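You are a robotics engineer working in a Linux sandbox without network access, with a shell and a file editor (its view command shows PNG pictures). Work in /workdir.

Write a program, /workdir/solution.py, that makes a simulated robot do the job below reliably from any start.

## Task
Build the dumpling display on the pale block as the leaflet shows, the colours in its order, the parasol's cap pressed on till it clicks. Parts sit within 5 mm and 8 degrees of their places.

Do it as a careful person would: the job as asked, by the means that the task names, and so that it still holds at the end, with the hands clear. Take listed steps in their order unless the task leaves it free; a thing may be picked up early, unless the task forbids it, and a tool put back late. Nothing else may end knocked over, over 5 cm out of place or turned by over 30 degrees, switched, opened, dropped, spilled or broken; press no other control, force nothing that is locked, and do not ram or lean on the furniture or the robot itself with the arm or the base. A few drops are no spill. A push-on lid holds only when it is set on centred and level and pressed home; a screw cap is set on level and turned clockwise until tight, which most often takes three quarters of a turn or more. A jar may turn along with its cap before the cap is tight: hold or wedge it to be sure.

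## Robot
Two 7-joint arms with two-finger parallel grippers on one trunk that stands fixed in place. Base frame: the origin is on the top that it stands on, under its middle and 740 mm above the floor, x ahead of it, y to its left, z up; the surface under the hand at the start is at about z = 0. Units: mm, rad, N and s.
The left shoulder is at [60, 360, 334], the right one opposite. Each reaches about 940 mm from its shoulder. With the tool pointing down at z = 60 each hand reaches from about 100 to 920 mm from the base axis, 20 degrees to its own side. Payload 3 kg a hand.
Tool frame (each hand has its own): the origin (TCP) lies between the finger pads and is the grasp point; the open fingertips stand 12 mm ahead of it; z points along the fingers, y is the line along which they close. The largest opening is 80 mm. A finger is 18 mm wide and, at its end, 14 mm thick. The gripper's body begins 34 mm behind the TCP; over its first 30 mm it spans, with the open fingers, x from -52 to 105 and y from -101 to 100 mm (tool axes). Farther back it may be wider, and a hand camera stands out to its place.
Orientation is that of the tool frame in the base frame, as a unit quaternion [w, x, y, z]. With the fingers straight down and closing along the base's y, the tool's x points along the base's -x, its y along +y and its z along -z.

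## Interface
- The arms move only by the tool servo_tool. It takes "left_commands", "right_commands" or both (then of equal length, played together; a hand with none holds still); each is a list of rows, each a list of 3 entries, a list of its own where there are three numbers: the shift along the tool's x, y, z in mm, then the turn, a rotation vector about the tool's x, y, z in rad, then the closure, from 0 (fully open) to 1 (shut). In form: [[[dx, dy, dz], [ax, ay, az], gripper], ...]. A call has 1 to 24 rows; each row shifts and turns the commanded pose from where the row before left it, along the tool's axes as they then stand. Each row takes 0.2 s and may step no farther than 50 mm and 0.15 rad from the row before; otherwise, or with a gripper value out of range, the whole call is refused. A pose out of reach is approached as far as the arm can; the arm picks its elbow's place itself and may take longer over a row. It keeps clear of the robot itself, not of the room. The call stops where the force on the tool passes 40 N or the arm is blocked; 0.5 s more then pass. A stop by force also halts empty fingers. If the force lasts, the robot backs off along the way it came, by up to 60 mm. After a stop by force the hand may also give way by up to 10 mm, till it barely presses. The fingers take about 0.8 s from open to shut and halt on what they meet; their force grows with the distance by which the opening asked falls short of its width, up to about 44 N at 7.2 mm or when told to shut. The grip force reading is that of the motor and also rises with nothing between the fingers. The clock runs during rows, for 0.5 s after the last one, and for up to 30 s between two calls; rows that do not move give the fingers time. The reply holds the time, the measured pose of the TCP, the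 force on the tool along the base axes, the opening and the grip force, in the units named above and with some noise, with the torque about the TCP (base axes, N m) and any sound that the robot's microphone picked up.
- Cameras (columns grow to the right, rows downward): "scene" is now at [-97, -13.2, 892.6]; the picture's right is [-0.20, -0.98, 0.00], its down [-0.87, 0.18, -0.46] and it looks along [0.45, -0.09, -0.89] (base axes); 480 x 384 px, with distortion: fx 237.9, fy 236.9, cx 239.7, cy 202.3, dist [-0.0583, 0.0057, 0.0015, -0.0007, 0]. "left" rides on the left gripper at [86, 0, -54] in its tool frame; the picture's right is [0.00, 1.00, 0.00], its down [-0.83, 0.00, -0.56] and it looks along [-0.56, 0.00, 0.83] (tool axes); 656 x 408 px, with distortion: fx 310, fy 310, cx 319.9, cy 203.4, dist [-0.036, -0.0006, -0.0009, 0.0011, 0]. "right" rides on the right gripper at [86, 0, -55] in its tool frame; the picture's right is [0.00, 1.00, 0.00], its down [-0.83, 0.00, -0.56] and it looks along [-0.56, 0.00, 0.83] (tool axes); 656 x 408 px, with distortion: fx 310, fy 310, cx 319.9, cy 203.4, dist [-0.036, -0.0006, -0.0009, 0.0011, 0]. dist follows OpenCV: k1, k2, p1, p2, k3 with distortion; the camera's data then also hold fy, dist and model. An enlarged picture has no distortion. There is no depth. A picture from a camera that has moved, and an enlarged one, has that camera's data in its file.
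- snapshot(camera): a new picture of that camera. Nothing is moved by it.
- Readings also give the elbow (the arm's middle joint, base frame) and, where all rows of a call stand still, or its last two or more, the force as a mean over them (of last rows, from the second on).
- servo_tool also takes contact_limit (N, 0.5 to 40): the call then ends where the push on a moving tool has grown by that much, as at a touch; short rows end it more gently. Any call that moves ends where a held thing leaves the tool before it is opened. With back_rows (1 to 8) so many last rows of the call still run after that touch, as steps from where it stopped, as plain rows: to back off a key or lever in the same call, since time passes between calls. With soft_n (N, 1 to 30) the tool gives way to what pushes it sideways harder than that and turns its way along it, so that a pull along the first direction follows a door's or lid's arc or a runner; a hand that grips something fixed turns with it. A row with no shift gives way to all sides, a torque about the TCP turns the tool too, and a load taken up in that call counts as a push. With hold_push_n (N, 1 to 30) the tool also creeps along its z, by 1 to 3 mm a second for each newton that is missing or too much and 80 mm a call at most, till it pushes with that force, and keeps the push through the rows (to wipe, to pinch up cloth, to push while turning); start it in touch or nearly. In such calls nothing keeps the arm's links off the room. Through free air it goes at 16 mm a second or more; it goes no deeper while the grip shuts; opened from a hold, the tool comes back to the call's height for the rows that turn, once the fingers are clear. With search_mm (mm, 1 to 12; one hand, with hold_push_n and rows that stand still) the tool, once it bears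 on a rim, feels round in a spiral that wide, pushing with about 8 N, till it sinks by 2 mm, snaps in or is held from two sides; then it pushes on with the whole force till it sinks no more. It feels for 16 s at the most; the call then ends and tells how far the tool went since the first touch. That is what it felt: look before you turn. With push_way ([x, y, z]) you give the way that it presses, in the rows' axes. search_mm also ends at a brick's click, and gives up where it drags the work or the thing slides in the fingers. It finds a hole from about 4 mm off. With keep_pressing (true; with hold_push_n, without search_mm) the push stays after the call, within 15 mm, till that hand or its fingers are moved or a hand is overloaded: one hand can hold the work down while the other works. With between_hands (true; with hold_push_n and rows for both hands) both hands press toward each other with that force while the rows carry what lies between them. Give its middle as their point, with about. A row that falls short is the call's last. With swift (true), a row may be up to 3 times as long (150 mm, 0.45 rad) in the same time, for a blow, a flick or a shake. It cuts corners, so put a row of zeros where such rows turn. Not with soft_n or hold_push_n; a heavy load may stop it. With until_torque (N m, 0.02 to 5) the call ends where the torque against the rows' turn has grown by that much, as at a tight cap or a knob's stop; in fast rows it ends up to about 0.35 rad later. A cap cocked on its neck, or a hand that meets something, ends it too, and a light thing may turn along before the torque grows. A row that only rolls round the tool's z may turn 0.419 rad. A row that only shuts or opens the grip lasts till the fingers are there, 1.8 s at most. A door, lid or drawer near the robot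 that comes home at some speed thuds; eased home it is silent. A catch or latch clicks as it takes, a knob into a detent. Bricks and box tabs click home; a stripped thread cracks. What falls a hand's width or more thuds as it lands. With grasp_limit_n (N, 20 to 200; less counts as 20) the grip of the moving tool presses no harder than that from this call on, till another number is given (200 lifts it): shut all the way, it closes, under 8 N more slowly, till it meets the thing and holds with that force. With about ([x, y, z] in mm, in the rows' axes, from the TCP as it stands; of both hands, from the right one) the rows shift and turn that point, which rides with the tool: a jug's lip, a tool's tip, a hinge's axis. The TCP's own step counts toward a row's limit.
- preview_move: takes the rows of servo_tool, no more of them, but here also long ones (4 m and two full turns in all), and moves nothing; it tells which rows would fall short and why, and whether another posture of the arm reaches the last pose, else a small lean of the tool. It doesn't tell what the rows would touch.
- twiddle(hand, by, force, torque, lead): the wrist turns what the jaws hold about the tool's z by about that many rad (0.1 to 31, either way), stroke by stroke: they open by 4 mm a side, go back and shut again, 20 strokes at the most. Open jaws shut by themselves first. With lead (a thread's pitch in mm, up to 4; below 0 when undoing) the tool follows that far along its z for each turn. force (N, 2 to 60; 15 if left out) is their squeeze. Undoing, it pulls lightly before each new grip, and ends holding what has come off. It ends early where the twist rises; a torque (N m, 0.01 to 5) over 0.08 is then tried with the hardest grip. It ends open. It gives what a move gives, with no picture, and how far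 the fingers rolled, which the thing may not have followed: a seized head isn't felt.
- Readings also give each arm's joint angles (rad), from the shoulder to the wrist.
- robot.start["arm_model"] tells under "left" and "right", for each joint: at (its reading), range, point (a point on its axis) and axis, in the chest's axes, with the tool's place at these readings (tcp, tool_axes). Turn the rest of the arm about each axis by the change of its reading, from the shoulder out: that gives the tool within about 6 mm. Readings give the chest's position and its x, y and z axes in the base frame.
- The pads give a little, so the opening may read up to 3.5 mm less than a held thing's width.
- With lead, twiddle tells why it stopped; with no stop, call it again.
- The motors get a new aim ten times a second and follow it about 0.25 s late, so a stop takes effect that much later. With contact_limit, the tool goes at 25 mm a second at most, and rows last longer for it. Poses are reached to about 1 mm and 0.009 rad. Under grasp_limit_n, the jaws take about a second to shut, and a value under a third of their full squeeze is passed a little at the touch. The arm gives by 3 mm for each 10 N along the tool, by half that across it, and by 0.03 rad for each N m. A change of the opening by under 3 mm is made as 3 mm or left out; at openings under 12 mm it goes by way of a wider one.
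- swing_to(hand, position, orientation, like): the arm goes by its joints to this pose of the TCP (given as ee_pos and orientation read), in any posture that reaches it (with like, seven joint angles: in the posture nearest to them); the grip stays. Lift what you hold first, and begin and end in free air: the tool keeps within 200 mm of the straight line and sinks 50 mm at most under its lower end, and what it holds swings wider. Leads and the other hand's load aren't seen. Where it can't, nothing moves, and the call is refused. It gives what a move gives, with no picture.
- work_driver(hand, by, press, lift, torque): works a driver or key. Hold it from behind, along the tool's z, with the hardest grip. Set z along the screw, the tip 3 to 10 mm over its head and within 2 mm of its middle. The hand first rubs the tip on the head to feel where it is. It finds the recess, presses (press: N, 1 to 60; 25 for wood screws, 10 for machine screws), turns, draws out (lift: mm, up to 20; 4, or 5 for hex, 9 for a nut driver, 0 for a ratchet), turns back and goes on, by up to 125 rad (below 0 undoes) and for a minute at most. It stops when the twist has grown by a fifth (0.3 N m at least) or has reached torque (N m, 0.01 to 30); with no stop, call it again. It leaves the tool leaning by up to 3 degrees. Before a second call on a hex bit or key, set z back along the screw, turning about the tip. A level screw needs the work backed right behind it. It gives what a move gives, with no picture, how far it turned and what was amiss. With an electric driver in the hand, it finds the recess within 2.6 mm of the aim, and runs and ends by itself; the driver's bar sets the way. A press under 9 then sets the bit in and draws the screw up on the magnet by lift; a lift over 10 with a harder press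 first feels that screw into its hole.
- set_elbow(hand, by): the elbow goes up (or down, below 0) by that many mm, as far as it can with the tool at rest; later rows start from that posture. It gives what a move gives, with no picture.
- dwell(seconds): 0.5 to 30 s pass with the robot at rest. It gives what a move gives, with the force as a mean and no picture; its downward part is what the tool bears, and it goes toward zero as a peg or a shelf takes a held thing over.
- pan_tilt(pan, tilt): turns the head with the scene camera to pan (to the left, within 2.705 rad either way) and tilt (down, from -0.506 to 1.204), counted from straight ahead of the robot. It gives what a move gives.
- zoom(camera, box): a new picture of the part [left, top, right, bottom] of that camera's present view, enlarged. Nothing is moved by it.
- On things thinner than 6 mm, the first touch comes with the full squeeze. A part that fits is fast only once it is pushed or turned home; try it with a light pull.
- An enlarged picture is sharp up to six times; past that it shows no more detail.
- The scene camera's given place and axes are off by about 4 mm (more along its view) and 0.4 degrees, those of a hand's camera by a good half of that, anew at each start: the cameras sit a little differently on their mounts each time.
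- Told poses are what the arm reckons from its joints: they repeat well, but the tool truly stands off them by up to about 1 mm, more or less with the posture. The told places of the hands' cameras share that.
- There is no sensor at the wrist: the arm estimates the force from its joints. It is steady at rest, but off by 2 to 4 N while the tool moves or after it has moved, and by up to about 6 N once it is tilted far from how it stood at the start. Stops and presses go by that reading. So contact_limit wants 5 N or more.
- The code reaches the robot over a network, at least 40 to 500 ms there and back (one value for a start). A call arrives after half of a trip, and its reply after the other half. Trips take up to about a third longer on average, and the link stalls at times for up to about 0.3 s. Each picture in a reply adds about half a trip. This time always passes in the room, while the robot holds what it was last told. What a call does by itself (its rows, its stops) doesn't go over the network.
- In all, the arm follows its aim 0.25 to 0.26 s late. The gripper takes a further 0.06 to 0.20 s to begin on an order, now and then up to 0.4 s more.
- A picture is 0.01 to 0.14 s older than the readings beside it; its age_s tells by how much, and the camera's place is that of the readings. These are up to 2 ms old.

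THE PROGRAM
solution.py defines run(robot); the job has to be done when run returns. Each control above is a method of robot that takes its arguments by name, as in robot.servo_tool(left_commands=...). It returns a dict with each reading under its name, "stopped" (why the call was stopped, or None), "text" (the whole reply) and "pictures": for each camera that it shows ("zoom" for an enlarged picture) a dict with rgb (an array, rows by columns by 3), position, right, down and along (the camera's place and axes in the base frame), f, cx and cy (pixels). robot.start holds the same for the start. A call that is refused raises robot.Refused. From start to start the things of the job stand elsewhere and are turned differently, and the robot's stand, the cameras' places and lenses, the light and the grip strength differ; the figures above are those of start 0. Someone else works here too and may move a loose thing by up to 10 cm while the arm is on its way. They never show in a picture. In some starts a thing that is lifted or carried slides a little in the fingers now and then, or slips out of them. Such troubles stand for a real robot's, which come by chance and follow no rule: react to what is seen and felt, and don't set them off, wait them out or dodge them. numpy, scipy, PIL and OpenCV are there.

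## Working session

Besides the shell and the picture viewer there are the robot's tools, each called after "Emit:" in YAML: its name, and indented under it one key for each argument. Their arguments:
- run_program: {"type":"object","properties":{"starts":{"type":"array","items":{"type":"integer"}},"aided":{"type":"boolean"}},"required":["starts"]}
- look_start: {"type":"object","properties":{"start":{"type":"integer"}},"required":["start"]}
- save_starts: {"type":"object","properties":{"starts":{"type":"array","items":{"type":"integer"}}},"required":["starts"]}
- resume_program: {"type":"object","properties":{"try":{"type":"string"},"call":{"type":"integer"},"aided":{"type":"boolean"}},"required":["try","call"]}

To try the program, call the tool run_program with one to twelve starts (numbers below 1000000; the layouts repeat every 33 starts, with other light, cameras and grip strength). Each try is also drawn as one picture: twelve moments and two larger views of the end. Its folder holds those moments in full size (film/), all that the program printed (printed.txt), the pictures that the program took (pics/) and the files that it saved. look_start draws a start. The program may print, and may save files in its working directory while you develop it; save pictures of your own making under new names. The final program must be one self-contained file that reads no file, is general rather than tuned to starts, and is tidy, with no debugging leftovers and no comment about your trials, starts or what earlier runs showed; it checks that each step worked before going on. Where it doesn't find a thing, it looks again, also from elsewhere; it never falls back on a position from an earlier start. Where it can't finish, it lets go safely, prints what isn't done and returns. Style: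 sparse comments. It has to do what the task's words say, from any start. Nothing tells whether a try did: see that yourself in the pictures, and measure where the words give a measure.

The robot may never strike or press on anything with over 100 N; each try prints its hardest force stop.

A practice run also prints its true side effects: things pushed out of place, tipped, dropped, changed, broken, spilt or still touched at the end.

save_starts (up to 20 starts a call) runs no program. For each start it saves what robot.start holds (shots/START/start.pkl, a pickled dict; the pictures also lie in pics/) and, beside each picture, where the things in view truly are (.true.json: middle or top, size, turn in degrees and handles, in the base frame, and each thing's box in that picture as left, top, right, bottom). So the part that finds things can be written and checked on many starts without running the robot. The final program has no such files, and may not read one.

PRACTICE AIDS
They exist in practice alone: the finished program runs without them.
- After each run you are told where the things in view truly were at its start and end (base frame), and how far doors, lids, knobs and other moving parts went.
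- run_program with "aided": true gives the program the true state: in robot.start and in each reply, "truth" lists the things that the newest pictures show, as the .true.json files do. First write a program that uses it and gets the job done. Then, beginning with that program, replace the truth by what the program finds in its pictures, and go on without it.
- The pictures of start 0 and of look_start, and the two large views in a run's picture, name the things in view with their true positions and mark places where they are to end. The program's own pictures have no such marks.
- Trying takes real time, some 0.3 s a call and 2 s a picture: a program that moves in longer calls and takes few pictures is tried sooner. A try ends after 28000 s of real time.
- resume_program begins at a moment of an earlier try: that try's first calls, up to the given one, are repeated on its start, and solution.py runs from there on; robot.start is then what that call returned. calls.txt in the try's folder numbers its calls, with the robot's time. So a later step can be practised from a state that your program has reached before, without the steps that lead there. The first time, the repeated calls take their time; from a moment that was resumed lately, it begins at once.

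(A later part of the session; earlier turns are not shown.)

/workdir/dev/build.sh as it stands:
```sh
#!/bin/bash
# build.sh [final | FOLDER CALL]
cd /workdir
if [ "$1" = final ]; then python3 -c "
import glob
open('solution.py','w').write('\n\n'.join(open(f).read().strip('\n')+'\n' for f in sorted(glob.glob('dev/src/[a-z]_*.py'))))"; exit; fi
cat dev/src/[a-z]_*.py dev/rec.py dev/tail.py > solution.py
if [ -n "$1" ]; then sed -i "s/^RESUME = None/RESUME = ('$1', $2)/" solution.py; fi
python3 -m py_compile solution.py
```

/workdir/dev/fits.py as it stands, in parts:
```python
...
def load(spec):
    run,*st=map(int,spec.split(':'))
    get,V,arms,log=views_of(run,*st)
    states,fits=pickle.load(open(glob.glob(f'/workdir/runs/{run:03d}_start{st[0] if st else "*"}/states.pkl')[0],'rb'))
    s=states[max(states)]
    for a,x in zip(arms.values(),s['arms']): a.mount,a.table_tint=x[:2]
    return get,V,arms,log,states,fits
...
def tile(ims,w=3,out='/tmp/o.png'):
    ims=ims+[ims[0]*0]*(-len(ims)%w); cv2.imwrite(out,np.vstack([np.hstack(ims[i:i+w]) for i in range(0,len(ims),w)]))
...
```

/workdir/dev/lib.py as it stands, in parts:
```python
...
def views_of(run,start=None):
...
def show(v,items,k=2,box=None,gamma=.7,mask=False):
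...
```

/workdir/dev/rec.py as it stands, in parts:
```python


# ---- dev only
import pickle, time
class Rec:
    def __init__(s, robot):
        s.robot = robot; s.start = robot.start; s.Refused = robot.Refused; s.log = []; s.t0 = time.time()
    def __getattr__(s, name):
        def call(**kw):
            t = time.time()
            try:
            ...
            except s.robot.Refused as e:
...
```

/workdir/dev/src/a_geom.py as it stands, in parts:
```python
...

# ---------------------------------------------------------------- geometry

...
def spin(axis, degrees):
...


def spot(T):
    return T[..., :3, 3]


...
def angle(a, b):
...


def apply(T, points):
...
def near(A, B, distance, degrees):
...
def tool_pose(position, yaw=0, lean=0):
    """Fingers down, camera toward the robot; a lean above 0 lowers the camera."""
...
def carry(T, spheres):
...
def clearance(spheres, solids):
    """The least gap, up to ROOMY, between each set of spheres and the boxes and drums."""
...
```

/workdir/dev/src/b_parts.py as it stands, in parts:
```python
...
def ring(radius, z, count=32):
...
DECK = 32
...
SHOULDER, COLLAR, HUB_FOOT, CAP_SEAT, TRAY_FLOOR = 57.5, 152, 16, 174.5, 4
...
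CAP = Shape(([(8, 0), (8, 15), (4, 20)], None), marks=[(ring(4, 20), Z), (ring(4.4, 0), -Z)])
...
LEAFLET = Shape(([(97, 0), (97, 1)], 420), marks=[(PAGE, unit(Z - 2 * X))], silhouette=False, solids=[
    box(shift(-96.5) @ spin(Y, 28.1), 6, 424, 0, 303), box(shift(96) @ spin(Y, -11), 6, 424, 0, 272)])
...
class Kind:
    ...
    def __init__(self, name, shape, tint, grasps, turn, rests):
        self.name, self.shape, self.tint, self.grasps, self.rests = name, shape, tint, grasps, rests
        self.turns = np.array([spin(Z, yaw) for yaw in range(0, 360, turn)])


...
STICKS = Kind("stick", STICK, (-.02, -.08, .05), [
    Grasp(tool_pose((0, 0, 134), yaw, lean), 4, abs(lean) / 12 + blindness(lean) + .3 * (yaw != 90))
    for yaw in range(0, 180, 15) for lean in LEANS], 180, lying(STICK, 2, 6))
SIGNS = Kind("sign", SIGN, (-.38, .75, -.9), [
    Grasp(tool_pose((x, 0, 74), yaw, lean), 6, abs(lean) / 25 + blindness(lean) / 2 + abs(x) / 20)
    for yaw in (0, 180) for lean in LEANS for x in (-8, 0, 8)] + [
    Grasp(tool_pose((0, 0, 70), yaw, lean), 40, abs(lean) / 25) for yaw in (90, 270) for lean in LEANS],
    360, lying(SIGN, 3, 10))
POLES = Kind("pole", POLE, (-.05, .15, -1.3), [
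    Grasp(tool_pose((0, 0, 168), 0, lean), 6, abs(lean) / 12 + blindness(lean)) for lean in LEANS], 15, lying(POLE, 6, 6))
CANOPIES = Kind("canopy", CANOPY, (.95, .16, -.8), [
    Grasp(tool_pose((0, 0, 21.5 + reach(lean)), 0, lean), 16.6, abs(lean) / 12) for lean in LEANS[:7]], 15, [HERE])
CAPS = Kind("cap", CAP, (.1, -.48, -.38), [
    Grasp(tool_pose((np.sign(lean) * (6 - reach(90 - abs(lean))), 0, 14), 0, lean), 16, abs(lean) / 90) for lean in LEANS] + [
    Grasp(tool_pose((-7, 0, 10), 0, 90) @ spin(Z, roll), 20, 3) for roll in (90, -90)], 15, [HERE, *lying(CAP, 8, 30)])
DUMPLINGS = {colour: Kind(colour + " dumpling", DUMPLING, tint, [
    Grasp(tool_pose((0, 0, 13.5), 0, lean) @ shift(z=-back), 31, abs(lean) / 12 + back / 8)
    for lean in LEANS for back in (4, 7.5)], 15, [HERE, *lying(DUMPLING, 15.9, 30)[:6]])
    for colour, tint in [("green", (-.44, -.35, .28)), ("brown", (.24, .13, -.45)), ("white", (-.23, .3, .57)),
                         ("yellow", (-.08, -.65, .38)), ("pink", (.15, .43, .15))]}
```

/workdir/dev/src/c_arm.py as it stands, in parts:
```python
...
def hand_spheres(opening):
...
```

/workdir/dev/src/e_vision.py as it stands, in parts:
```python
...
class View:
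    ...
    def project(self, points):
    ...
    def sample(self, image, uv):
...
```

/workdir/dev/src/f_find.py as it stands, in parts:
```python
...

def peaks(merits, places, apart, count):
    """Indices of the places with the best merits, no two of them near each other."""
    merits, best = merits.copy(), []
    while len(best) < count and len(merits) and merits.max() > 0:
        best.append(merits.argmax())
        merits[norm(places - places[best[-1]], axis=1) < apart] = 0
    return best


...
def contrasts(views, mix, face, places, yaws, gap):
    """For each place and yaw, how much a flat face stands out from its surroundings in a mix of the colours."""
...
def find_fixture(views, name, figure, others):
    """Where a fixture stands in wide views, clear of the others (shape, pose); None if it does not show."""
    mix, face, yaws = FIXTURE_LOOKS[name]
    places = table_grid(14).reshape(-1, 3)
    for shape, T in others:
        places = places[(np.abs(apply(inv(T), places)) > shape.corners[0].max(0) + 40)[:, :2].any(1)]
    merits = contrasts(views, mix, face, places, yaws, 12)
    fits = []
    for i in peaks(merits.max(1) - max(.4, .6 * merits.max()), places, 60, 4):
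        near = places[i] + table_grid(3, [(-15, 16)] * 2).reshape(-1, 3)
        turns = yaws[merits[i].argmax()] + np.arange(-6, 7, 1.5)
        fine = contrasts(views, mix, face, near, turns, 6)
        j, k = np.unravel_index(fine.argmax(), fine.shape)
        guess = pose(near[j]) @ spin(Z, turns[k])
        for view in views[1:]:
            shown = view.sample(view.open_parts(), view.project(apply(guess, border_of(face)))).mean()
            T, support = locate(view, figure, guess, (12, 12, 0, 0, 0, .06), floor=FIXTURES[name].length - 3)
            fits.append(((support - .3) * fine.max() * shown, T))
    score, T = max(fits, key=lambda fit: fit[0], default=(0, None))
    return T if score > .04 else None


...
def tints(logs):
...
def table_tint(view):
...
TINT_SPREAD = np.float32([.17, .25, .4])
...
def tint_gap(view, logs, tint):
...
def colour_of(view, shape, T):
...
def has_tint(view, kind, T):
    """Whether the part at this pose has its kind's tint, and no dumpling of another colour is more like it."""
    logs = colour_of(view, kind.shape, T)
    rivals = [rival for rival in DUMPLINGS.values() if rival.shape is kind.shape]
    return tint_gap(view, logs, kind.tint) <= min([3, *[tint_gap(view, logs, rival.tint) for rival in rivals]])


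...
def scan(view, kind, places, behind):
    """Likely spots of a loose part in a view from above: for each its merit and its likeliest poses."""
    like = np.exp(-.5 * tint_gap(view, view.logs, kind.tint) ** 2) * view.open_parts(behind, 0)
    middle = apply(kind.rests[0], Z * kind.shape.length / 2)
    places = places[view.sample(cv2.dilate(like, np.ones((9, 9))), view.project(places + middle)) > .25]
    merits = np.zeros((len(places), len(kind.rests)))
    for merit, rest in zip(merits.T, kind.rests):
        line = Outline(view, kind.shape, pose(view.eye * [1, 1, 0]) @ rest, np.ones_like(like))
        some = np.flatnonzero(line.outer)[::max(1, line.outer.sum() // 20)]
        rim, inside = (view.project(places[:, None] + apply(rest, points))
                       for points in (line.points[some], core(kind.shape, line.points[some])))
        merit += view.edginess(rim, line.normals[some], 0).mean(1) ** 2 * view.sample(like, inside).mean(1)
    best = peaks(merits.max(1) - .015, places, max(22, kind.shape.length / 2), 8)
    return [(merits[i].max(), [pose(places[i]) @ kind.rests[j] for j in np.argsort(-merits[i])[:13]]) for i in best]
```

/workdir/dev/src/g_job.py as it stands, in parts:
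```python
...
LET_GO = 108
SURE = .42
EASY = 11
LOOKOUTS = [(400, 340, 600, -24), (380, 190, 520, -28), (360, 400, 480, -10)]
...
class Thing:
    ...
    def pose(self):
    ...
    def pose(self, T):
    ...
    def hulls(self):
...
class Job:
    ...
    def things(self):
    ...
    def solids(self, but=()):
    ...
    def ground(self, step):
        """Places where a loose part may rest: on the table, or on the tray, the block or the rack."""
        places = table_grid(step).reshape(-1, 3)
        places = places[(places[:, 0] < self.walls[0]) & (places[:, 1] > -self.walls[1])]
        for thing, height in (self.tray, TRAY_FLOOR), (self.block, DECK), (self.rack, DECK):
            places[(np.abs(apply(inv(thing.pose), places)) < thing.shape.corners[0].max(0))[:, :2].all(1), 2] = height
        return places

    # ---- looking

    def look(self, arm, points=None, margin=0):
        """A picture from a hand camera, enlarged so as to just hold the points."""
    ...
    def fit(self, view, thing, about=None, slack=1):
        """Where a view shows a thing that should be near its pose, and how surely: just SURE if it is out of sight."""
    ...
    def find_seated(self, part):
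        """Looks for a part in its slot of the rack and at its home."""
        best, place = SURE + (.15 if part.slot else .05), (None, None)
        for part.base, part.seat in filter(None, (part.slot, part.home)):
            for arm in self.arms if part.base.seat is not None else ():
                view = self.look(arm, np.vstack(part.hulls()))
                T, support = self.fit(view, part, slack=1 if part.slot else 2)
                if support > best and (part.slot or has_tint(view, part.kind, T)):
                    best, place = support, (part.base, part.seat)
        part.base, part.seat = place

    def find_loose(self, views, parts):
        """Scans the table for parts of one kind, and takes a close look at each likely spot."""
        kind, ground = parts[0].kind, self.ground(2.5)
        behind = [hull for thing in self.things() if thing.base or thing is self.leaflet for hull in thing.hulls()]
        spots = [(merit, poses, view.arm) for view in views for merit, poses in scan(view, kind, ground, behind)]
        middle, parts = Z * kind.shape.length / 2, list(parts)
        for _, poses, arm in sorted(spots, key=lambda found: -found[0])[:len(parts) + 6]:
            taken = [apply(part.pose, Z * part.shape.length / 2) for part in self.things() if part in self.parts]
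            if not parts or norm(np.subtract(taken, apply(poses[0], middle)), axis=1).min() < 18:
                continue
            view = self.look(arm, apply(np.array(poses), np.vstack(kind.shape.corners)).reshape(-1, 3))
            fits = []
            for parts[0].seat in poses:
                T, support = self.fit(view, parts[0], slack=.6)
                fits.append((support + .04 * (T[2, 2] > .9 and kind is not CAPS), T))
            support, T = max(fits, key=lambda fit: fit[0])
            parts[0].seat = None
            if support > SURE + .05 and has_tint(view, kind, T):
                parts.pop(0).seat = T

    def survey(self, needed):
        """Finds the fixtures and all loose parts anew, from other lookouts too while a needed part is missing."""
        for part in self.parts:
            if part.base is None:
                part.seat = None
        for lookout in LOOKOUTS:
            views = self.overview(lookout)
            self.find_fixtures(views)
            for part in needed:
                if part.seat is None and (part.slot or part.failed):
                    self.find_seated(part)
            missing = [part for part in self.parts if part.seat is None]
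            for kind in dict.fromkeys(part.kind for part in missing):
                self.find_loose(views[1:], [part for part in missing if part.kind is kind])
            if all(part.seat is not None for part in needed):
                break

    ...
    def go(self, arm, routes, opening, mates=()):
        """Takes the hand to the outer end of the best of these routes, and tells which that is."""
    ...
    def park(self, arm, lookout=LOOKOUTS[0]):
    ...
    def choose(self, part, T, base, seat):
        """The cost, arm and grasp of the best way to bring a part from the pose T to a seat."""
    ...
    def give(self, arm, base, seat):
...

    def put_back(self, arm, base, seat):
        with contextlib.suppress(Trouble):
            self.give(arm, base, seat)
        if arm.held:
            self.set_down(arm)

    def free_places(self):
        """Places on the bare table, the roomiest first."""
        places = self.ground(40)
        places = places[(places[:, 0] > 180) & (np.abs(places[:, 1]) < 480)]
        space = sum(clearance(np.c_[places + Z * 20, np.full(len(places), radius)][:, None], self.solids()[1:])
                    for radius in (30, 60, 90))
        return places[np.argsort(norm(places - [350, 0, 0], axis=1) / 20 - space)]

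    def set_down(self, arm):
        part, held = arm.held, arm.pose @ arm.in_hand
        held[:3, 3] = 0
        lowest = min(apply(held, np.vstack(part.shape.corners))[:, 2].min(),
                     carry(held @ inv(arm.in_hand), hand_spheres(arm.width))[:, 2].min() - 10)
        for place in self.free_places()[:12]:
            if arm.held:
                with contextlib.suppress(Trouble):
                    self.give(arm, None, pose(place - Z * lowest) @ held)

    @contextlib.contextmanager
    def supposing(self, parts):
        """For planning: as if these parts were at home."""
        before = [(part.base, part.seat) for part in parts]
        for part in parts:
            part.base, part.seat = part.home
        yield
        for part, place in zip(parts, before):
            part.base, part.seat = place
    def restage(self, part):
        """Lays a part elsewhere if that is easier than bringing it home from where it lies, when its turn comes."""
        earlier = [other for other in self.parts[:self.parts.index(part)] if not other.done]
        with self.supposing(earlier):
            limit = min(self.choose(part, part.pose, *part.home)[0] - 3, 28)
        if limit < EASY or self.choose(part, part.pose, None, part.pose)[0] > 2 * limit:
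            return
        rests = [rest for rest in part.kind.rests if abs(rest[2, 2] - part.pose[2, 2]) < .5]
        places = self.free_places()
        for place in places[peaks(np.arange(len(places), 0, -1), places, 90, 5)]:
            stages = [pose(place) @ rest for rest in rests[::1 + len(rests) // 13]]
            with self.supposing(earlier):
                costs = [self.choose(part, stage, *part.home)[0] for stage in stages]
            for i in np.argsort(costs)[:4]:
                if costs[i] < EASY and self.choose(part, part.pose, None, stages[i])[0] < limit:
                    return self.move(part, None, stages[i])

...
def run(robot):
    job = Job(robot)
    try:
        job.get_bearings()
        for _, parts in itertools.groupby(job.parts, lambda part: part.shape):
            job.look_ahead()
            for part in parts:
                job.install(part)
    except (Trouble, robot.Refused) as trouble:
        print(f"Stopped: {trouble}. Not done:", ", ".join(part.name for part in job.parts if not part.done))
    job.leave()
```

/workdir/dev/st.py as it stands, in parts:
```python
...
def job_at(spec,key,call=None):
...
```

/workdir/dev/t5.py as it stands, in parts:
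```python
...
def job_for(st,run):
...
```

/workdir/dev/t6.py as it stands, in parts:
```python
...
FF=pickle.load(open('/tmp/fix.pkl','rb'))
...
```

```bash
cd /workdir; python3 - <<'E'
from dev.ed import *
rep(A,'''# ---------------------------------------------------------------- geometry''','''class Hopeless(Exception):
    """The job cannot go on."""


# ---------------------------------------------------------------- geometry''')
sub(G,"    def put_back(self","    @contextlib.contextmanager",
'''    def put_back(self, arm, base, seat):
        with contextlib.suppress(Trouble):
            self.give(arm, base, seat)
        for _ in range(3):
            with contextlib.suppress(Trouble):
                self.set_down(arm)
        if arm.held:
            raise Hopeless(f"the {arm.held.name} can't be put down")

    def free_places(self, count):
        """Places on the bare table, the roomiest first."""
        places = self.ground(40)
        places = places[(places[:, 0] > 180) & (np.abs(places[:, 1]) < 480) & (places[:, 2] == 0)]
        space = sum(clearance(np.c_[places + Z * 20, np.full(len(places), radius)][:, None], self.solids()[1:])
                    for radius in (30, 60, 90))
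        merits = space - norm(places - [350, 0, 0], axis=1) / 20
        return places[peaks(merits - merits.min(), places, 90, count)]

    def set_down(self, arm):
        if not arm.held:
            return
        level = pose(-apply(arm.pose, spot(arm.in_hand))) @ arm.pose
        lowest = min(apply(level @ arm.in_hand, np.vstack(arm.held.shape.corners))[:, 2].min(),
                     carry(level, hand_spheres(arm.width))[:, 2].min() - 10)
        goals = (pose(self.free_places(8) - Z * lowest)[:, None] @ turns(30) @ level).reshape(-1, 4, 4)
        best = self.go(arm, pose(np.outer([0, 1], Z * 26)) @ goals[:, None], arm.grasp.opening)
        self.give(arm, None, goals[best] @ arm.in_hand)

''')
rep(G,'''        places = self.free_places()
        for place in places[peaks(np.arange(len(places), 0, -1), places, 90, 5)]:
''','''        for place in self.free_places(5):
''')
rep(G,'''                if arm.held:
                    self.set_down(arm)
                self.park(arm)''','''                self.set_down(arm)
                self.park(arm)''')
rep(G,"except (Trouble, robot.Refused) as trouble:","except (Trouble, Hopeless, robot.Refused) as trouble:")
rep(A,'''def spot(T):''','''def turns(step):
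    return np.array([spin(Z, yaw) for yaw in range(0, 360, step)])


def spot(T):''')
rep(B,"self.turns = np.array([spin(Z, yaw) for yaw in range(0, 360, turn)])","self.turns = turns(turn)")
rep(F,"        turns = yaws[merits[i].argmax()] + np.arange(-6, 7, 1.5)\n        fine = contrasts(views, mix, face, near, turns, 6)","        fine_yaws = yaws[merits[i].argmax()] + np.arange(-6, 7, 1.5)\n        fine = contrasts(views, mix, face, nearby, fine_yaws, 6)")
rep(F,"        near = places[i] +","        nearby = places[i] +")
rep(F,"guess = pose(near[j]) @ spin(Z, turns[k])","guess = pose(nearby[j]) @ spin(Z, fine_yaws[k])")
rep(B,"tool_pose((0, 0, 134), yaw, lean)","tool_pose((0, 0, 128), yaw, lean)")
rep(G,'''        places = places[(places[:, 0] < self.walls[0]) & (places[:, 1] > -self.walls[1])]
        for thing, height in (self.tray, TRAY_FLOOR), (self.block, DECK), (self.rack, DECK):
            places[(np.abs(apply(inv(thing.pose), places)) < thing.shape.corners[0].max(0))[:, :2].all(1), 2] = height
        return places
''','''        for thing, height in (self.tray, TRAY_FLOOR), (self.block, DECK), (self.rack, DECK):
            places[covers(thing.shape, thing.pose, places), 2] = height
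        return places[(places[:, 0] < self.walls[0]) & (places[:, 1] > -self.walls[1])
                      & ~covers(LEAFLET, self.leaflet.pose, places, 10)]
''')
rep(F,"        places = places[(np.abs(apply(inv(T), places)) > shape.corners[0].max(0) + 40)[:, :2].any(1)]","        places = places[~covers(shape, T, places, 40)]")
rep(F,'''def peaks(''','''def covers(shape, T, places, margin=0):
    return (np.abs(apply(inv(T), places)) < shape.corners[0].max(0) + margin)[:, :2].all(1)


def peaks(''')
sub(G,"        middle, parts = Z * kind.shape.length / 2, list(parts)","    def survey(self",
'''        middle, found = Z * kind.shape.length / 2, []
        taken = [apply(part.pose, Z * part.shape.length / 2) for part in self.things() if part in self.parts]
        for _, poses, arm in sorted(spots, key=lambda likely: -likely[0])[:len(parts) + 6]:
            if sum(support > CLEAR for support, _ in found) == len(parts):
                break
            if any(norm(place - apply(poses[0], middle)) < 18 for place in taken):
                continue
            view = self.look(arm, apply(np.array(poses), np.vstack(kind.shape.corners)).reshape(-1, 3))
            fits = []
            for parts[0].seat in poses:
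                T, support = self.fit(view, parts[0], slack=.6)
                fits.append((support + .04 * (T[2, 2] > .9 and kind is not CAPS), T))
            support, T = max(fits, key=lambda fit: fit[0])
            parts[0].seat = None
            if support > SURE + .05 and has_tint(view, kind, T):
                found.append((support, T))
                taken.append(apply(T, middle))
        for part, (_, T) in zip(parts, sorted(found, key=lambda fit: -fit[0])):
            part.seat = T

''')
rep(G,"SURE = .42\n","SURE, CLEAR = .42, .62\n")
rep(G,"best, place = SURE + (.15 if part.slot else .05), (None, None)","best, place = CLEAR if part.slot else SURE + .05, (None, None)")
E
dev/build.sh; (python3 - 0 1 2 4 5 8 10 < dev/t5.py > /tmp/a.txt &  python3 - 11 14 17 20 26 28 30 < dev/t5.py > /tmp/b.txt; wait); cat /tmp/a.txt /tmp/b.txt; python3 - <<'E'
import sys; sys.path.insert(0,'/workdir')
from dev.fits import *
for run in ('20','21'):
    get,V,arms,log,states,fits=load(run)
    import collections
    best=collections.defaultdict(float); cnt=collections.Counter(f[0] for f in fits); nm={}
    for c,n,_,T,s in fits: best[c]=max(best[c],s); nm[c]=n
    print([(nm[c][:3],round(float(best[c]),2)) for c in best if cnt[c]>3 or nm[c]=='canopy'][:60])
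E
```

```text
0: stR15:3 stR15:3 stR15:3 stR15:3 R0:6 L-15:4 L-15:4 R-15:9 L0:3 L-30:5 L-15:4 L15:4 R15:9 R0:6 L-15:5 L-30:5 siR-30:5 poR0:2 caL-45:13 caR60:8 ca-:inf 12 s
1: stR0:2 stR15:3 stR-15:3 stR-15:3 L-15:5 L0:3 L0:3 R0:5 L0:3 L-15:4 L0:3 L-30:6 L-30:6 L-30:6 L-30:5 L-15:3 siR-30:5 poR0:1 caR-45:5 ca-:inf ca-:inf 9 s
2: stR0:2 stR0:2 stR0:2 stR0:1 R0:5 L-15:4 L-15:5 R-15:8 L0:3 R0:6 L-15:4 L0:4 R-15:10 R0:6 L0:4 L-30:5 siR-30:4 poR0:2 caR-45:5 caR60:7 caR-75:7 10 s
4: stR0:2 stR0:3 stR0:3 stR0:3 L-15:5 L-15:3 L-30:6 L-30:5 L0:4 R15:8 L-15:4 L-30:6 R-30:12 R15:7 L0:4 L-30:5 siR-30:5 poR0:1 caL0:4 caL-90:26 caL-90:20 15 s
5: stR-30:5 stL-15:7 stL-30:8 stR30:9 R0:5 L-15:5 L-30:6 L-45:7 L15:4 R15:7 L-15:5 L-15:5 L-60:15 R15:7 L-15:4 L-30:6 siR-45e:5 poR-15:2 caR-45:5 ca-:inf ca-:inf 22 s
8: stR0:3 stR0:3 stR0:3 stR0:3 L-15:4 L0:4 L-30:5 L-30:4 L0:3 R0:6 L-15:4 L-30:5 R15:9 R0:5 L15:4 L-30:5 siR-30:3 poR0:2 caR-45:6 ca-:inf ca-:inf 14 s
10: stR-15:4 stR-15:5 stR-15:5 stR-15:3 L0:3 L0:3 L0:3 L-15:5 L0:3 L-15:4 L0:3 L-15:4 L-30:8 L-15:5 L0:2 L-15:3 siR-30:5 poR0:2 caR-30:5 ca-:inf ca-:inf 11 s
11: stL15:7 stR75:8 stL30:12 stL15:15 R-15:7 R0:4 R0:5 R15:8 L-15:4 L-45:7 L-30:5 L-15:5 L-60:13 R15:10 L-30:8 L-45:6 siR45:16 poR-30:5 caR-30:4 caL-90:14 caR-75:11 26 s
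14: stR-30:3 stL0:5 stL-15:7 stR-15:5 L-15:3 L0:3 L-15:4 L-30:7 L0:3 L-30:5 L15:4 L-15:4 L-30:7 R0:5 L-15:5 L-15:4 siL0:4 poR15:2 caL-30:16 ca-:inf ca-:inf 14 s
17: stR-30:5 stL0:5 stL0:6 stL15:7 R0:4 L-15:4 L-15:4 L-45:7 L15:4 L-30:6 L-15:4 L-30:6 L-45:8 R15:8 L-30:6 L-30:5 siR-30:5 poR-15:4 caR-45:6 ca-:inf ca-:inf 19 s
20: stR0:2 stR0:2 stR-15:3 stR-15:3 L-30:5 L-15:4 L-30:6 R0:6 L0:4 R15:8 L-15:4 L-15:6 R-30:13 R15:7 L-15:4 L-30:5 siR-30:12 poR0:1 caL0:5 caR45:7 ca-:inf 14 s
26: stR0:2 stR15:3 stR15:3 stR-15:3 R0:6 L-15:4 L15:4 R15:8 L0:3 L-15:5 L-15:4 L-15:6 L-30:6 R15:9 L-15:5 L-30:5 siR-60e:4 poR0:1 caR-30:5 ca-:inf ca-:inf 14 s
28: stR-15:4 stR-15:4 stR15:3 stR0:2 R0:5 L-15:4 L-15:5 R-15:9 L0:3 R15:7 L-15:4 L-15:4 R-30:11 R15:7 L0:3 L-30:5 siR-45e:5 poR0:1 caR-30:4 ca-:inf ca-:inf 12 s
30: stR0:2 stR15:3 stR-15:4 stR-15:5 L15:4 L0:3 L0:3 L-30:7 L0:3 L15:4 L0:3 L0:3 L-30:5 L-15:5 L-15:5 L-15:3 siR-30:5 poR0:1 caR-45:4 ca-:inf ca-:inf 9 s
[('gre', 0.91), ('gre', 0.95), ('gre', 0.91), ('gre', 0.96), ('bro', 0.96), ('bro', 0.93), ('whi', 0.87), ('whi', 0.87), ('yel', 0.94), ('yel', 0.93), ('pin', 0.89), ('pin', 0.91), ('can', 0.67), ('cap', 0.97), ('sti', 0.3), ('sti', 0.31), ('sti', 0.3), ('sti', 0.44), ('sti', 0.41), ('sti', 0.33), ('sti', 0.23), ('gre', 0.9), ('gre', 0.94), ('gre', 0.91), ('gre', 0.96), ('bro', 0.97), ('bro', 0.92), ('whi', 0.85), ('whi', 0.87), ('yel', 0.95), ('yel', 0.95), ('pin', 0.9), ('pin', 0.93), ('can', 0.67), ('cap', 0.89), ('whi', 0.87), ('yel', 0.95), ('pin', 0.89), ('pin', 0.9), ('gre', 0.91), ('gre', 0.95), ('can', 0.67), ('cap', 0.9), ('yel', 0.95), ('pin', 0.91), ('pin', 0.91), ('gre', 0.92), ('gre', 0.96), ('can', 0.67), ('cap', 0.89), ('can', 0.67), ('cap', 0.96), ('can', 0.59), ('can', 0.0), ('can', 0.3), ('can', 0.24), ('can', 0.67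), ('cap', 0.96), ('can', 0.58), ('can', 0.58)]
[('gre', 0.91), ('gre', 0.92), ('gre', 0.93), ('gre', 0.97), ('bro', 0.97), ('bro', 0.88), ('whi', 0.87), ('whi', 0.84), ('yel', 0.92), ('yel', 0.93), ('pin', 0.91), ('pin', 0.88), ('can', 0.67), ('cap', 0.89), ('sti', 0.43), ('sti', 0.5), ('sti', 0.41), ('sti', 0.42), ('sti', 0.51), ('gre', 0.92), ('gre', 0.96), ('gre', 0.92), ('gre', 0.96), ('bro', 0.97), ('bro', 0.88), ('whi', 0.88), ('whi', 0.86), ('yel', 0.95), ('yel', 0.92), ('pin', 0.91), ('pin', 0.87), ('can', 0.68), ('cap', 0.42), ('cap', 0.37), ('cap', 0.44), ('cap', 0.42), ('cap', 0.4), ('sti', 0.43), ('sti', 0.42), ('sti', 0.47), ('sti', 0.29), ('sti', 0.34), ('sti', 0.43), ('sti', 0.39), ('gre', 0.92), ('gre', 0.93), ('gre', 0.92), ('gre', 0.96), ('bro', 0.97), ('bro', 0.88), ('whi', 0.88), ('whi', 0.88), ('yel', 0.95), ('yel', 0.93), ('pin', 0.9), ('pin', 0.87), ('can', 0.67), ('cap', 0.42), ('cap', 0.37), ('cap', 0.46)]
```

```bash
cd /workdir; python3 - <<'E'
import sys; sys.path.insert(0,'/workdir')
from dev.st import *
j=job_at('20',433); print(j.choose(j.cap,j.cap.pose,*j.cap.home)[0])
get,V,arms,log,states,fits=load('21')
print([(k,V[k][1],V[k][3]) for k in V if 305<k<364 and V[k][3]!='zoom'])
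j=job_at('21',110)
ims=[]
for c in (310,363):
    v=get(c); print(c,V[c][1],spot(v.tool)); behind=[hull for thing in j.things() if thing.base or thing is j.leaflet for hull in thing.hulls()]
    for m,P in scan(v,CAPS,j.ground(2.5),behind): print(round(m,3),apply(P[0],Z*10))
    ims.append(show(v,[(CAP,j.cap.pose)],k=1))
for c in range(335,341): ims.append(cv2.resize(get(c).rgb[:,:,::-1],(656,408)))
tile(ims[:6])
E
```

```text
7.966985046335828
[(308, 'scene', 'scene'), (309, 'left', 'left'), (310, 'right', 'right'), (343, 'scene', 'scene'), (344, 'left', 'left'), (345, 'right', 'right'), (361, 'scene', 'scene'), (362, 'left', 'left'), (363, 'right', 'right')]
310 right [ 400. -340.  600.]
0.155 [ 585. -340.   10.]
0.095 [ 377.5 -202.5   42. ]
0.09 [177.5 -52.5   8. ]
0.081 [ 700.  -177.5    8. ]
0.077 [ 322.5 -227.5    8. ]
0.067 [ 400. -230.    8.]
0.06 [420. 345.  12.]
0.058 [ 360. -230.    8.]
363 right [ 400.  -340.1  600.7]
0.201 [ 587.5 -337.5   10. ]
0.092 [ 377.5 -202.5   42. ]
0.086 [ 400. -230.    8.]
0.082 [ 322.5 -230.     8. ]
0.074 [ 697.5 -172.5    8. ]
0.073 [ 372.5 -230.     8. ]
0.072 [182.5 -55.   10. ]
0.071 [ 350. -230.    8.]
```

View /tmp/o.png

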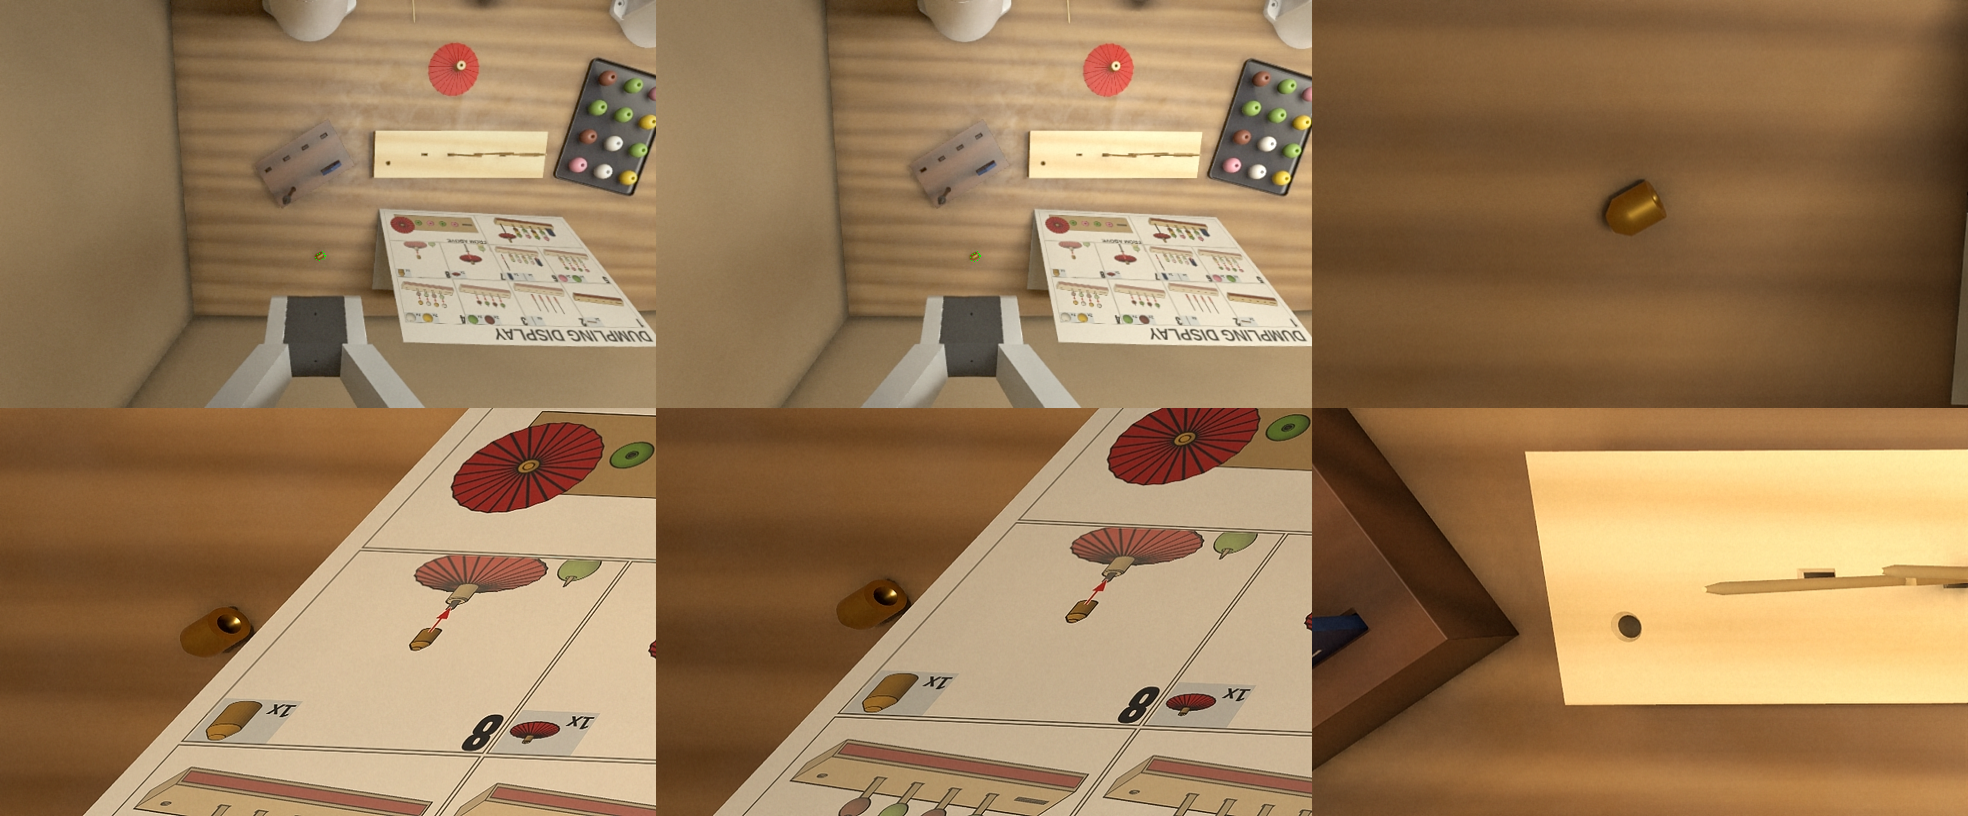

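```bash
cd /workdir; python3 - <<'E'
from dev.ed import *
sub(F,"    best = peaks(merits.max(1) - .015",None,
'''    spots = []
    for i in peaks(merits.max(1) - .015, places, max(22, kind.shape.length / 2), 8):
        local = merits * (norm(places - places[i], axis=1) < 10)[:, None]
        likeliest = np.argsort(-local.max(0))[:13]
        spots.append((merits[i].max(), [pose(places[local[:, j].argmax()]) @ kind.rests[j] for j in likeliest]))
    return spots
''')
E
python3 - <<'E'
import sys; sys.path.insert(0,'/workdir')
from dev.st import *
get,V,arms,log,states,fits=load('21')
print([(c,round(s,2),apply(T0,Z*10).round(1).tolist()) for c,n,T0,T,s in fits if c==335])
j=job_at('21',110); true=j.cap.pose; print(apply(true,Z*10))
for c,z in ((310,335),(222,245)):
    v=get(c); behind=[hull for thing in j.things() if thing.base or thing is j.leaflet for hull in thing.hulls()]
    m,P=scan(v,CAPS,j.ground(2.5),behind)[0]; vz=get(z); vz.arm.held=None
    print([apply(T,Z*10).round(1).tolist() for T in P[:4]])
    for slack in (.6,1):
        out=[]
        for j.cap.seat in P: T,s=j.fit(vz,j.cap,slack=slack); out.append((round(float(s),2),round(float(angle(T[:3,2],true[:3,2])))))
        print(slack,out)
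E
```

```text
[(335, np.float64(0.33), [585.0, -340.0, 10.0]), (335, np.float64(0.37), [585.0, -340.0, 8.0]), (335, np.float64(0.39), [585.0, -340.0, 8.0]), (335, np.float64(0.35), [585.0, -340.0, 8.0]), (335, np.float64(0.36), [585.0, -340.0, 8.0]), (335, np.float64(0.38), [585.0, -340.0, 8.0]), (335, np.float64(0.63), [585.0, -340.0, 8.0]), (335, np.float64(0.77), [585.0, -340.0, 8.0]), (335, np.float64(0.48), [585.0, -340.0, 8.0]), (335, np.float64(0.77), [585.0, -340.0, 8.0]), (335, np.float64(0.45), [585.0, -340.0, 8.0]), (335, np.float64(0.42), [585.0, -340.0, 8.0]), (335, np.float64(0.78), [585.0, -340.0, 8.0])]
[ 590. -340.    8.]
[[585.0, -340.0, 10.0], [587.5, -345.0, 8.0], [585.0, -340.0, 8.0], [590.0, -340.0, 8.0]]
0.6 [(0.33, 90), (0.78, 0), (0.37, 93), (0.64, 179), (0.65, 177), (0.77, 0), (0.39, 87), (0.35, 103), (0.45, 160), (0.36, 53), (0.44, 55), (0.78, 0), (0.46, 135)]
1 [(0.32, 90), (0.77, 0), (0.37, 93), (0.64, 179), (0.36, 168), (0.77, 0), (0.39, 87), (0.38, 124), (0.5, 161), (0.38, 48), (0.42, 54), (0.81, 0), (0.43, 126)]
[[702.5, -175.0, 8.0], [697.5, -172.5, 8.0], [700.0, -175.0, 8.0], [700.0, -172.5, 8.0]]
0.6 [(0.33, 21), (0.32, 79), (0.35, 176), (0.43, 108), (0.31, 116), (0.28, 155), (0.44, 108), (0.34, 71), (0.34, 12), (0.37, 149), (0.24, 90), (0.32, 58), (0.3, 19)]
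1 [(0.35, 26), (0.41, 73), (0.41, 172), (0.38, 108), (0.31, 116), (0.36, 158), (0.44, 108), (0.38, 71), (0.37, 9), (0.39, 146), (0.33, 90), (0.4, 51), (0.3, 21)]
```

```bash
cd /workdir; python3 - <<'E'
import sys; sys.path.insert(0,'/workdir')
from dev.st import *
import collections
K={'cap':CAPS,'canopy':CANOPIES,'stick':STICKS,'sign':SIGNS,'pole':POLES,**{k.name:k for k in DUMPLINGS.values()}}
for run in ('21','20','16','19'):
    get,V,arms,log,states,fits=load(run)
    cnt=collections.Counter(f[0] for f in fits); done=set()
    for c in cnt:
        if cnt[c]<=3: continue
        f=max([f for f in fits if f[0]==c],key=lambda f:f[4]); n=f[1]
        if n not in('cap','stick') or f[4]<.45: continue
        v=get(c); t=tints(colour_of(v,K[n].shape,f[3]))
        loc=np.median(v.sample(tints(v.logs),v.project(spot(f[3])*[1,1,0]+ring(30,0))),0)
        print(run,c,V[c][1],n,round(f[4],2),spot(f[3]).round(),'tint',t-v.arm.table_tint,'gap',round(float(tint_gap(v,colour_of(v,K[n].shape,f[3]),K[n].tint)),1),'local',t-loc)
E
```

```text
21 45 right cap 0.89 [ 363. -521.    8.] tint [ 0.21 -1.05 -0.59] gap 2.4 local [ 0.14 -0.94 -0.34]
21 228 right stick 0.5 [158. 247.   2.] tint [-0.07  0.1  -1.37] gap 3.6 local [-0.08  0.15 -1.48]
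21 231 right stick 0.51 [495. -50.   2.] tint [-0.17  0.2   0.41] gap 1.7 local [-0.16  0.24  0.38]
21 259 right stick 0.47 [158. 247.   2.] tint [-0.07  0.08 -1.49] gap 3.9 local [-0.08  0.13 -1.52]
21 279 right cap 0.46 [ 709. -168.    8.] tint [ 0.1  -0.22 -0.57] gap 1.1 local [ 0.02 -0.11 -0.15]
21 280 left cap 0.92 [ 584. -335.    8.] tint [ 0.22 -1.16 -0.78] gap 3.0 local [ 0.15 -1.01 -0.43]
21 320 right stick 0.47 [159. 248.   2.] tint [-0.06  0.08 -1.5 ] gap 3.9 local [-0.07  0.12 -1.53]
21 335 right cap 0.78 [ 585. -334.    8.] tint [ 0.25 -1.22 -0.67] gap 3.2 local [ 0.18 -1.11 -0.4 ]
21 337 left cap 0.91 [ 584. -336.    8.] tint [ 0.23 -1.16 -0.88] gap 3.1 local [ 0.15 -1.   -0.44]
21 350 left cap 0.46 [ 590. -345.    8.] tint [ 0.3  -1.08 -0.96] gap 3.0 local [ 0.21 -0.91 -0.37]
21 353 right cap 0.86 [ 585. -334.    8.] tint [ 0.25 -1.23 -0.72] gap 3.2 local [ 0.16 -1.06 -0.24]
21 369 right stick 0.45 [177. 229.   2.] tint [ 0.11 -0.17 -1.48] gap 3.9 local [ 0.09 -0.16 -1.46]
21 370 right stick 0.47 [159. 249.   2.] tint [-0.04  0.11 -1.5 ] gap 3.9 local [-0.05  0.14 -1.54]
21 372 right stick 0.51 [505. 208.   2.] tint [-0.17  0.2   0.31] gap 1.5 local [-0.18  0.25  0.21]
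21 386 right cap 0.81 [ 585. -334.    8.] tint [ 0.25 -1.18 -0.64] gap 3.0 local [ 0.18 -1.08 -0.41]
20 45 right cap 0.97 [ 389. -136.    8.] tint [ 0.16 -0.88 -0.32] gap 1.7 local [ 0.17 -0.91 -0.36]
20 78 left cap 0.89 [ 389. -134.    8.] tint [ 0.17 -0.91 -0.44] gap 1.8 local [ 0.13 -0.86 -0.25]
20 252 left cap 0.9 [ 389. -135.    8.] tint [ 0.17 -0.94 -0.43] gap 1.9 local [ 0.12 -0.89 -0.24]
20 281 left cap 0.89 [ 389. -135.    8.] tint [ 0.17 -0.96 -0.48] gap 2.0 local [ 0.12 -0.9  -0.26]
20 372 right cap 0.96 [ 389. -136.    8.] tint [ 0.15 -0.82 -0.28] gap 1.4 local [ 0.15 -0.85 -0.34]
20 411 right cap 0.96 [ 389. -136.    8.] tint [ 0.15 -0.86 -0.35] gap 1.5 local [ 0.15 -0.88 -0.36]
16 45 right cap 0.88 [ 254. -371.    8.] tint [ 0.14 -0.79 -0.5 ] gap 1.3 local [ 0.11 -0.76 -0.3 ]
16 163 right cap 0.91 [ 254. -371.    8.] tint [ 0.15 -0.81 -0.44] gap 1.4 local [ 0.12 -0.78 -0.3 ]
16 198 right cap 0.9 [ 254. -371.    8.] tint [ 0.14 -0.88 -0.64] gap 1.7 local [ 0.11 -0.84 -0.29]
16 262 right cap 0.9 [ 254. -370.    8.] tint [ 0.13 -0.84 -0.54] gap 1.5 local [ 0.1  -0.8  -0.28]
16 307 right cap 0.91 [ 254. -370.    8.] tint [ 0.15 -0.85 -0.6 ] gap 1.6 local [ 0.11 -0.81 -0.3 ]
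16 339 right cap 0.91 [ 254. -370.    8.] tint [ 0.13 -0.88 -0.51] gap 1.6 local [ 0.1  -0.84 -0.27]
16 361 right cap 0.93 [ 254. -370.    8.] tint [ 0.15 -0.85 -0.47] gap 1.5 local [ 0.11 -0.82 -0.29]
16 427 right cap 0.9 [ 254. -371.    8.] tint [ 0.14 -0.85 -0.51] gap 1.5 local [ 0.11 -0.81 -0.29]
16 457 right cap 0.9 [ 254. -370.    8.] tint [ 0.13 -0.88 -0.51] gap 1.6 local [ 0.1  -0.84 -0.29]
16 473 right cap 0.92 [ 254. -371.    8.] tint [ 0.13 -0.88 -0.52] gap 1.6 local [ 0.09 -0.85 -0.28]
16 489 right cap 0.92 [ 254. -371.    8.] tint [ 0.14 -0.85 -0.46] gap 1.5 local [ 0.11 -0.82 -0.28]
16 505 right cap 0.9 [ 254. -371.    8.] tint [ 0.13 -0.89 -0.56] gap 1.7 local [ 0.09 -0.85 -0.28]
16 538 right cap 0.9 [ 254. -370.    8.] tint [ 0.12 -0.86 -0.49] gap 1.5 local [ 0.08 -0.82 -0.29]
16 555 right cap 0.88 [ 254. -370.    8.] tint [ 0.15 -0.86 -0.63] gap 1.7 local [ 0.11 -0.81 -0.3 ]
16 572 right cap 0.91 [ 254. -370.    8.] tint [ 0.15 -0.85 -0.54] gap 1.6 local [ 0.11 -0.81 -0.3 ]
16 611 right cap 0.89 [ 254. -370.    8.] tint [ 0.14 -0.86 -0.53] gap 1.6 local [ 0.1  -0.83 -0.29]
16 636 right cap 0.9 [ 254. -370.    8.] tint [ 0.13 -0.88 -0.54] gap 1.7 local [ 0.09 -0.85 -0.28]
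16 662 right cap 0.89 [ 254. -370.    8.] tint [ 0.13 -0.85 -0.45] gap 1.5 local [ 0.1  -0.82 -0.29]
16 687 right cap 0.9 [ 254. -370.    8.] tint [ 0.12 -0.88 -0.52] gap 1.6 local [ 0.08 -0.84 -0.25]
16 712 right cap 0.91 [ 254. -370.    8.] tint [ 0.12 -0.87 -0.52] gap 1.6 local [ 0.09 -0.83 -0.29]
19 51 right cap 0.97 [ 382. -318.    8.] tint [ 0.17 -0.83 -0.56] gap 1.5 local [ 0.11 -0.82 -0.48]
19 165 left stick 0.76 [ 229. -333.    2.] tint [-0.02 -0.12  0.06] gap 0.2 local [-0.2  -0.01  0.87]
19 180 right cap 0.96 [ 382. -318.    8.] tint [ 0.21 -0.84 -0.68] gap 1.8 local [ 0.16 -0.82 -0.52]
```

```bash
cd /workdir; python3 - <<'E'
import sys; sys.path.insert(0,'/workdir')
from dev.st import *
from dev.t5 import job_for,FF
import collections
K={'cap':CAPS,'canopy':CANOPIES,'stick':STICKS,'sign':SIGNS,'pole':POLES,**{k.name:k for k in DUMPLINGS.values()}}
R=collections.defaultdict(list)
for run in ('21','20','16','19'):
    get,V,arms,log,states,fits=load(run)
    cnt=collections.Counter(f[0] for f in fits)
    for c in list(cnt)[:250]:
        if cnt[c]<=3: continue
        f=max([f for f in fits if f[0]==c],key=lambda f:f[4]); n=f[1]
        if f[4]<.6 or n not in K: continue
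        v=get(c); R[n].append(tints(colour_of(v,K[n].shape,f[3]))-v.arm.table_tint)
for n,t in R.items():
    t=np.array(t); g=norm((t-K[n].tint)/TINT_SPREAD,axis=1); print(n,len(t),np.median(t,0),K[n].tint,'gap',np.percentile(g,[50,90,100]))
for st in [0,1,2]+SURV:
    j=job_for(st,14 if st<3 else 15); get,V,arms,log=views_of(14 if st<3 else 15,st); ks=[k for k in V if k>5][:2]
    behind=[hull for thing in j.things() if thing.base or thing is j.leaflet for hull in thing.hulls()]
    out=[]
    for tint in ((.1,-.48,-.38),(.14,-.75,-.45)):
        CAPS.tint=tint; sp=[]
        for k in ks:
            v=get(k); v.arm.table_tint=table_tint(v); sp+=scan(v,CAPS,j.ground(2.5),behind)
        sp.sort(key=lambda s:-s[0]); c=apply(j.cap.pose,Z*10)
        out.append(' '.join(('*' if norm(apply(P[0],Z*10)-c)<25 else '')+f'{m:.2f}' for m,P in sp[:4]))
    print(st,*out,sep='  |  ')
E
```

```text
green dumpling 76 [-0.46 -0.48  0.41] (-0.44, -0.35, 0.28) gap [0.67 1.3  1.64]
brown dumpling 22 [ 0.3   0.08 -0.37] (0.24, 0.13, -0.45) gap [0.52 0.72 0.74]
white dumpling 30 [-0.17  0.2   0.31] (-0.23, 0.3, 0.57) gap [0.82 1.11 1.23]
yellow dumpling 34 [-0.13 -0.65  0.51] (-0.08, -0.65, 0.38) gap [0.69 1.56 2.73]
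pink dumpling 62 [0.2  0.44 0.16] (0.15, 0.43, 0.15) gap [0.75 1.51 1.62]
cap 34 [ 0.15 -0.87 -0.52] (0.1, -0.48, -0.38) gap [1.64 2.99 3.23]
stick 1 [-0.02 -0.12  0.06] (-0.02, -0.08, 0.05) gap [0.17 0.17 0.17]
0  |  *0.20 *0.15 0.11 0.09  |  *0.23 *0.16 0.08 0.05
1  |  *0.18 0.09 0.08 0.08  |  *0.15 0.03 0.03 0.02
2  |  *0.15 0.09 0.07 0.06  |  *0.11 0.06 0.05 0.04
4  |  *0.16 0.08 0.07 0.07  |  *0.12 0.03 0.02 0.02
5  |  *0.22 *0.21 0.10 0.10  |  *0.21 *0.13 0.07 0.06
8  |  *0.22 0.14 *0.11 0.08  |  *0.18 *0.17 0.06 0.06
10  |  *0.17 0.09 0.06 0.06  |  *0.19 0.06 0.04 0.03
11  |  *0.27 0.21 *0.20 0.13  |  *0.18 *0.15 0.07 0.06
14  |  *0.21 *0.16 0.06 0.05  |  *0.15 0.05 0.05 *0.04
17  |  *0.16 *0.10 0.07 0.07  |  *0.13 0.03 0.03 *0.03
20  |  *0.26 *0.21 0.11 0.11  |  *0.19 *0.15 0.07 0.06
26  |  *0.14 0.07 0.07 0.06  |  *0.10 0.02 0.02
28  |  *0.17 *0.14 0.09 0.08  |  *0.06 *0.06 0.05 0.05
30  |  *0.19 *0.11 0.11 0.08  |  *0.16 *0.13 0.03 0.02
```

```bash
cd /workdir; python3 - <<'E'
from dev.ed import *
rep(B,"(.1, -.48, -.38)","(.13, -.65, -.45)")
rep(F,"min([3, *[","min([3.4, *[")
E
dev/build.sh 021_start6 110
```

```text
(no output)
```

Emit:
resume_program:
  try: "021_start6"
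  call: 110

```text
start 6: the program ran to its end; ended at 953 s after 471 calls; force stops 1, the hardest at 40 N; side effects: none; picture: runs/022_start6/film.png
truly, at the start (base frame, mm): bamboo stick middle [320.0, -332.0, 85.0], turned -59.0 degrees; bamboo stick middle [343.0, -371.0, 85.0], turned -59.0 degrees; bamboo stick middle [366.0, -410.0, 85.0], turned -59.0 degrees; bamboo stick middle [389.0, -448.0, 85.0], turned -59.0 degrees; green dumpling middle [261.0, 249.0, 18.0], turned -103.0 degrees; white dumpling middle [395.0, 282.0, 18.0], turned -103.0 degrees; pink dumpling middle [228.0, 384.0, 18.0], turned -103.0 degrees; brown dumpling middle [321.0, 236.0, 18.0], turned -103.0 degrees; yellow dumpling middle [288.0, 370.0, 18.0], turned -103.0 degrees; green dumpling middle [349.0, 356.0, 18.0], turned -103.0 degrees; green dumpling middle [214.0, 323.0, 18.0], turned -103.0 degrees; white dumpling middle [335.0, 296.0, 18.0], turned -103.0 degrees; pink dumpling middle [381.0, 222.0, 18.0], turned -103.0 degrees; brown dumpling middle [200.0, 263.0, 18.0], turned -103.0 degrees; yellow dumpling middle [409.0, 343.0, 18.0], turned -103.0 degrees; green dumpling middle [274.0, 310.0, 18.0], turned -103.0 degrees
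truly, at the end (base frame, mm): bamboo stick middle [360.0, -67.0, 85.0], turned -90.0 degrees; bamboo stick middle [360.0, -122.0, 85.0], turned -90.0 degrees; green dumpling middle [357.0, 44.0, 81.0], turned -136.0 degrees; white dumpling middle [356.0, 43.0, 108.0], turned -147.0 degrees; pink dumpling middle [359.0, -66.0, 135.0], turned -118.0 degrees; brown dumpling middle [360.0, -12.0, 81.0], turned -76.0 degrees; yellow dumpling middle [360.0, -122.0, 108.0], turned 153.0 degrees; green dumpling middle [359.0, -122.0, 135.0], turned 122.0 degrees; green dumpling middle [360.0, -13.0, 135.0], turned -118.0 degrees; white dumpling middle [360.0, -67.0, 108.0], turned -135.0 degrees; pink dumpling middle [355.0, 43.0, 135.0], turned -118.0 degrees; brown dumpling middle [360.0, -123.0, 81.0], turned -102.0 degrees; yellow dumpling middle [360.0, -12.0, 108.0], turned -28.0 degrees; green dumpling middle [360.0, -67.0, 81.0], turned -87.0 degrees; blue sign middle [360.0, 100.0, 63.0], turned -90.0 degrees; parasol canopy middle [379.0, -197.0, 165.0], turned -23.0 degrees
sign: no room for the right hand
sign: no room for the left hand
sign: no room for the left hand
sign: no room for the right hand
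sign: no room for the left hand
canopy: no room for the right hand
canopy: no room for the right hand
heard 552 snap
calls 471 real 1187 in calls 1069
robot time 952
```

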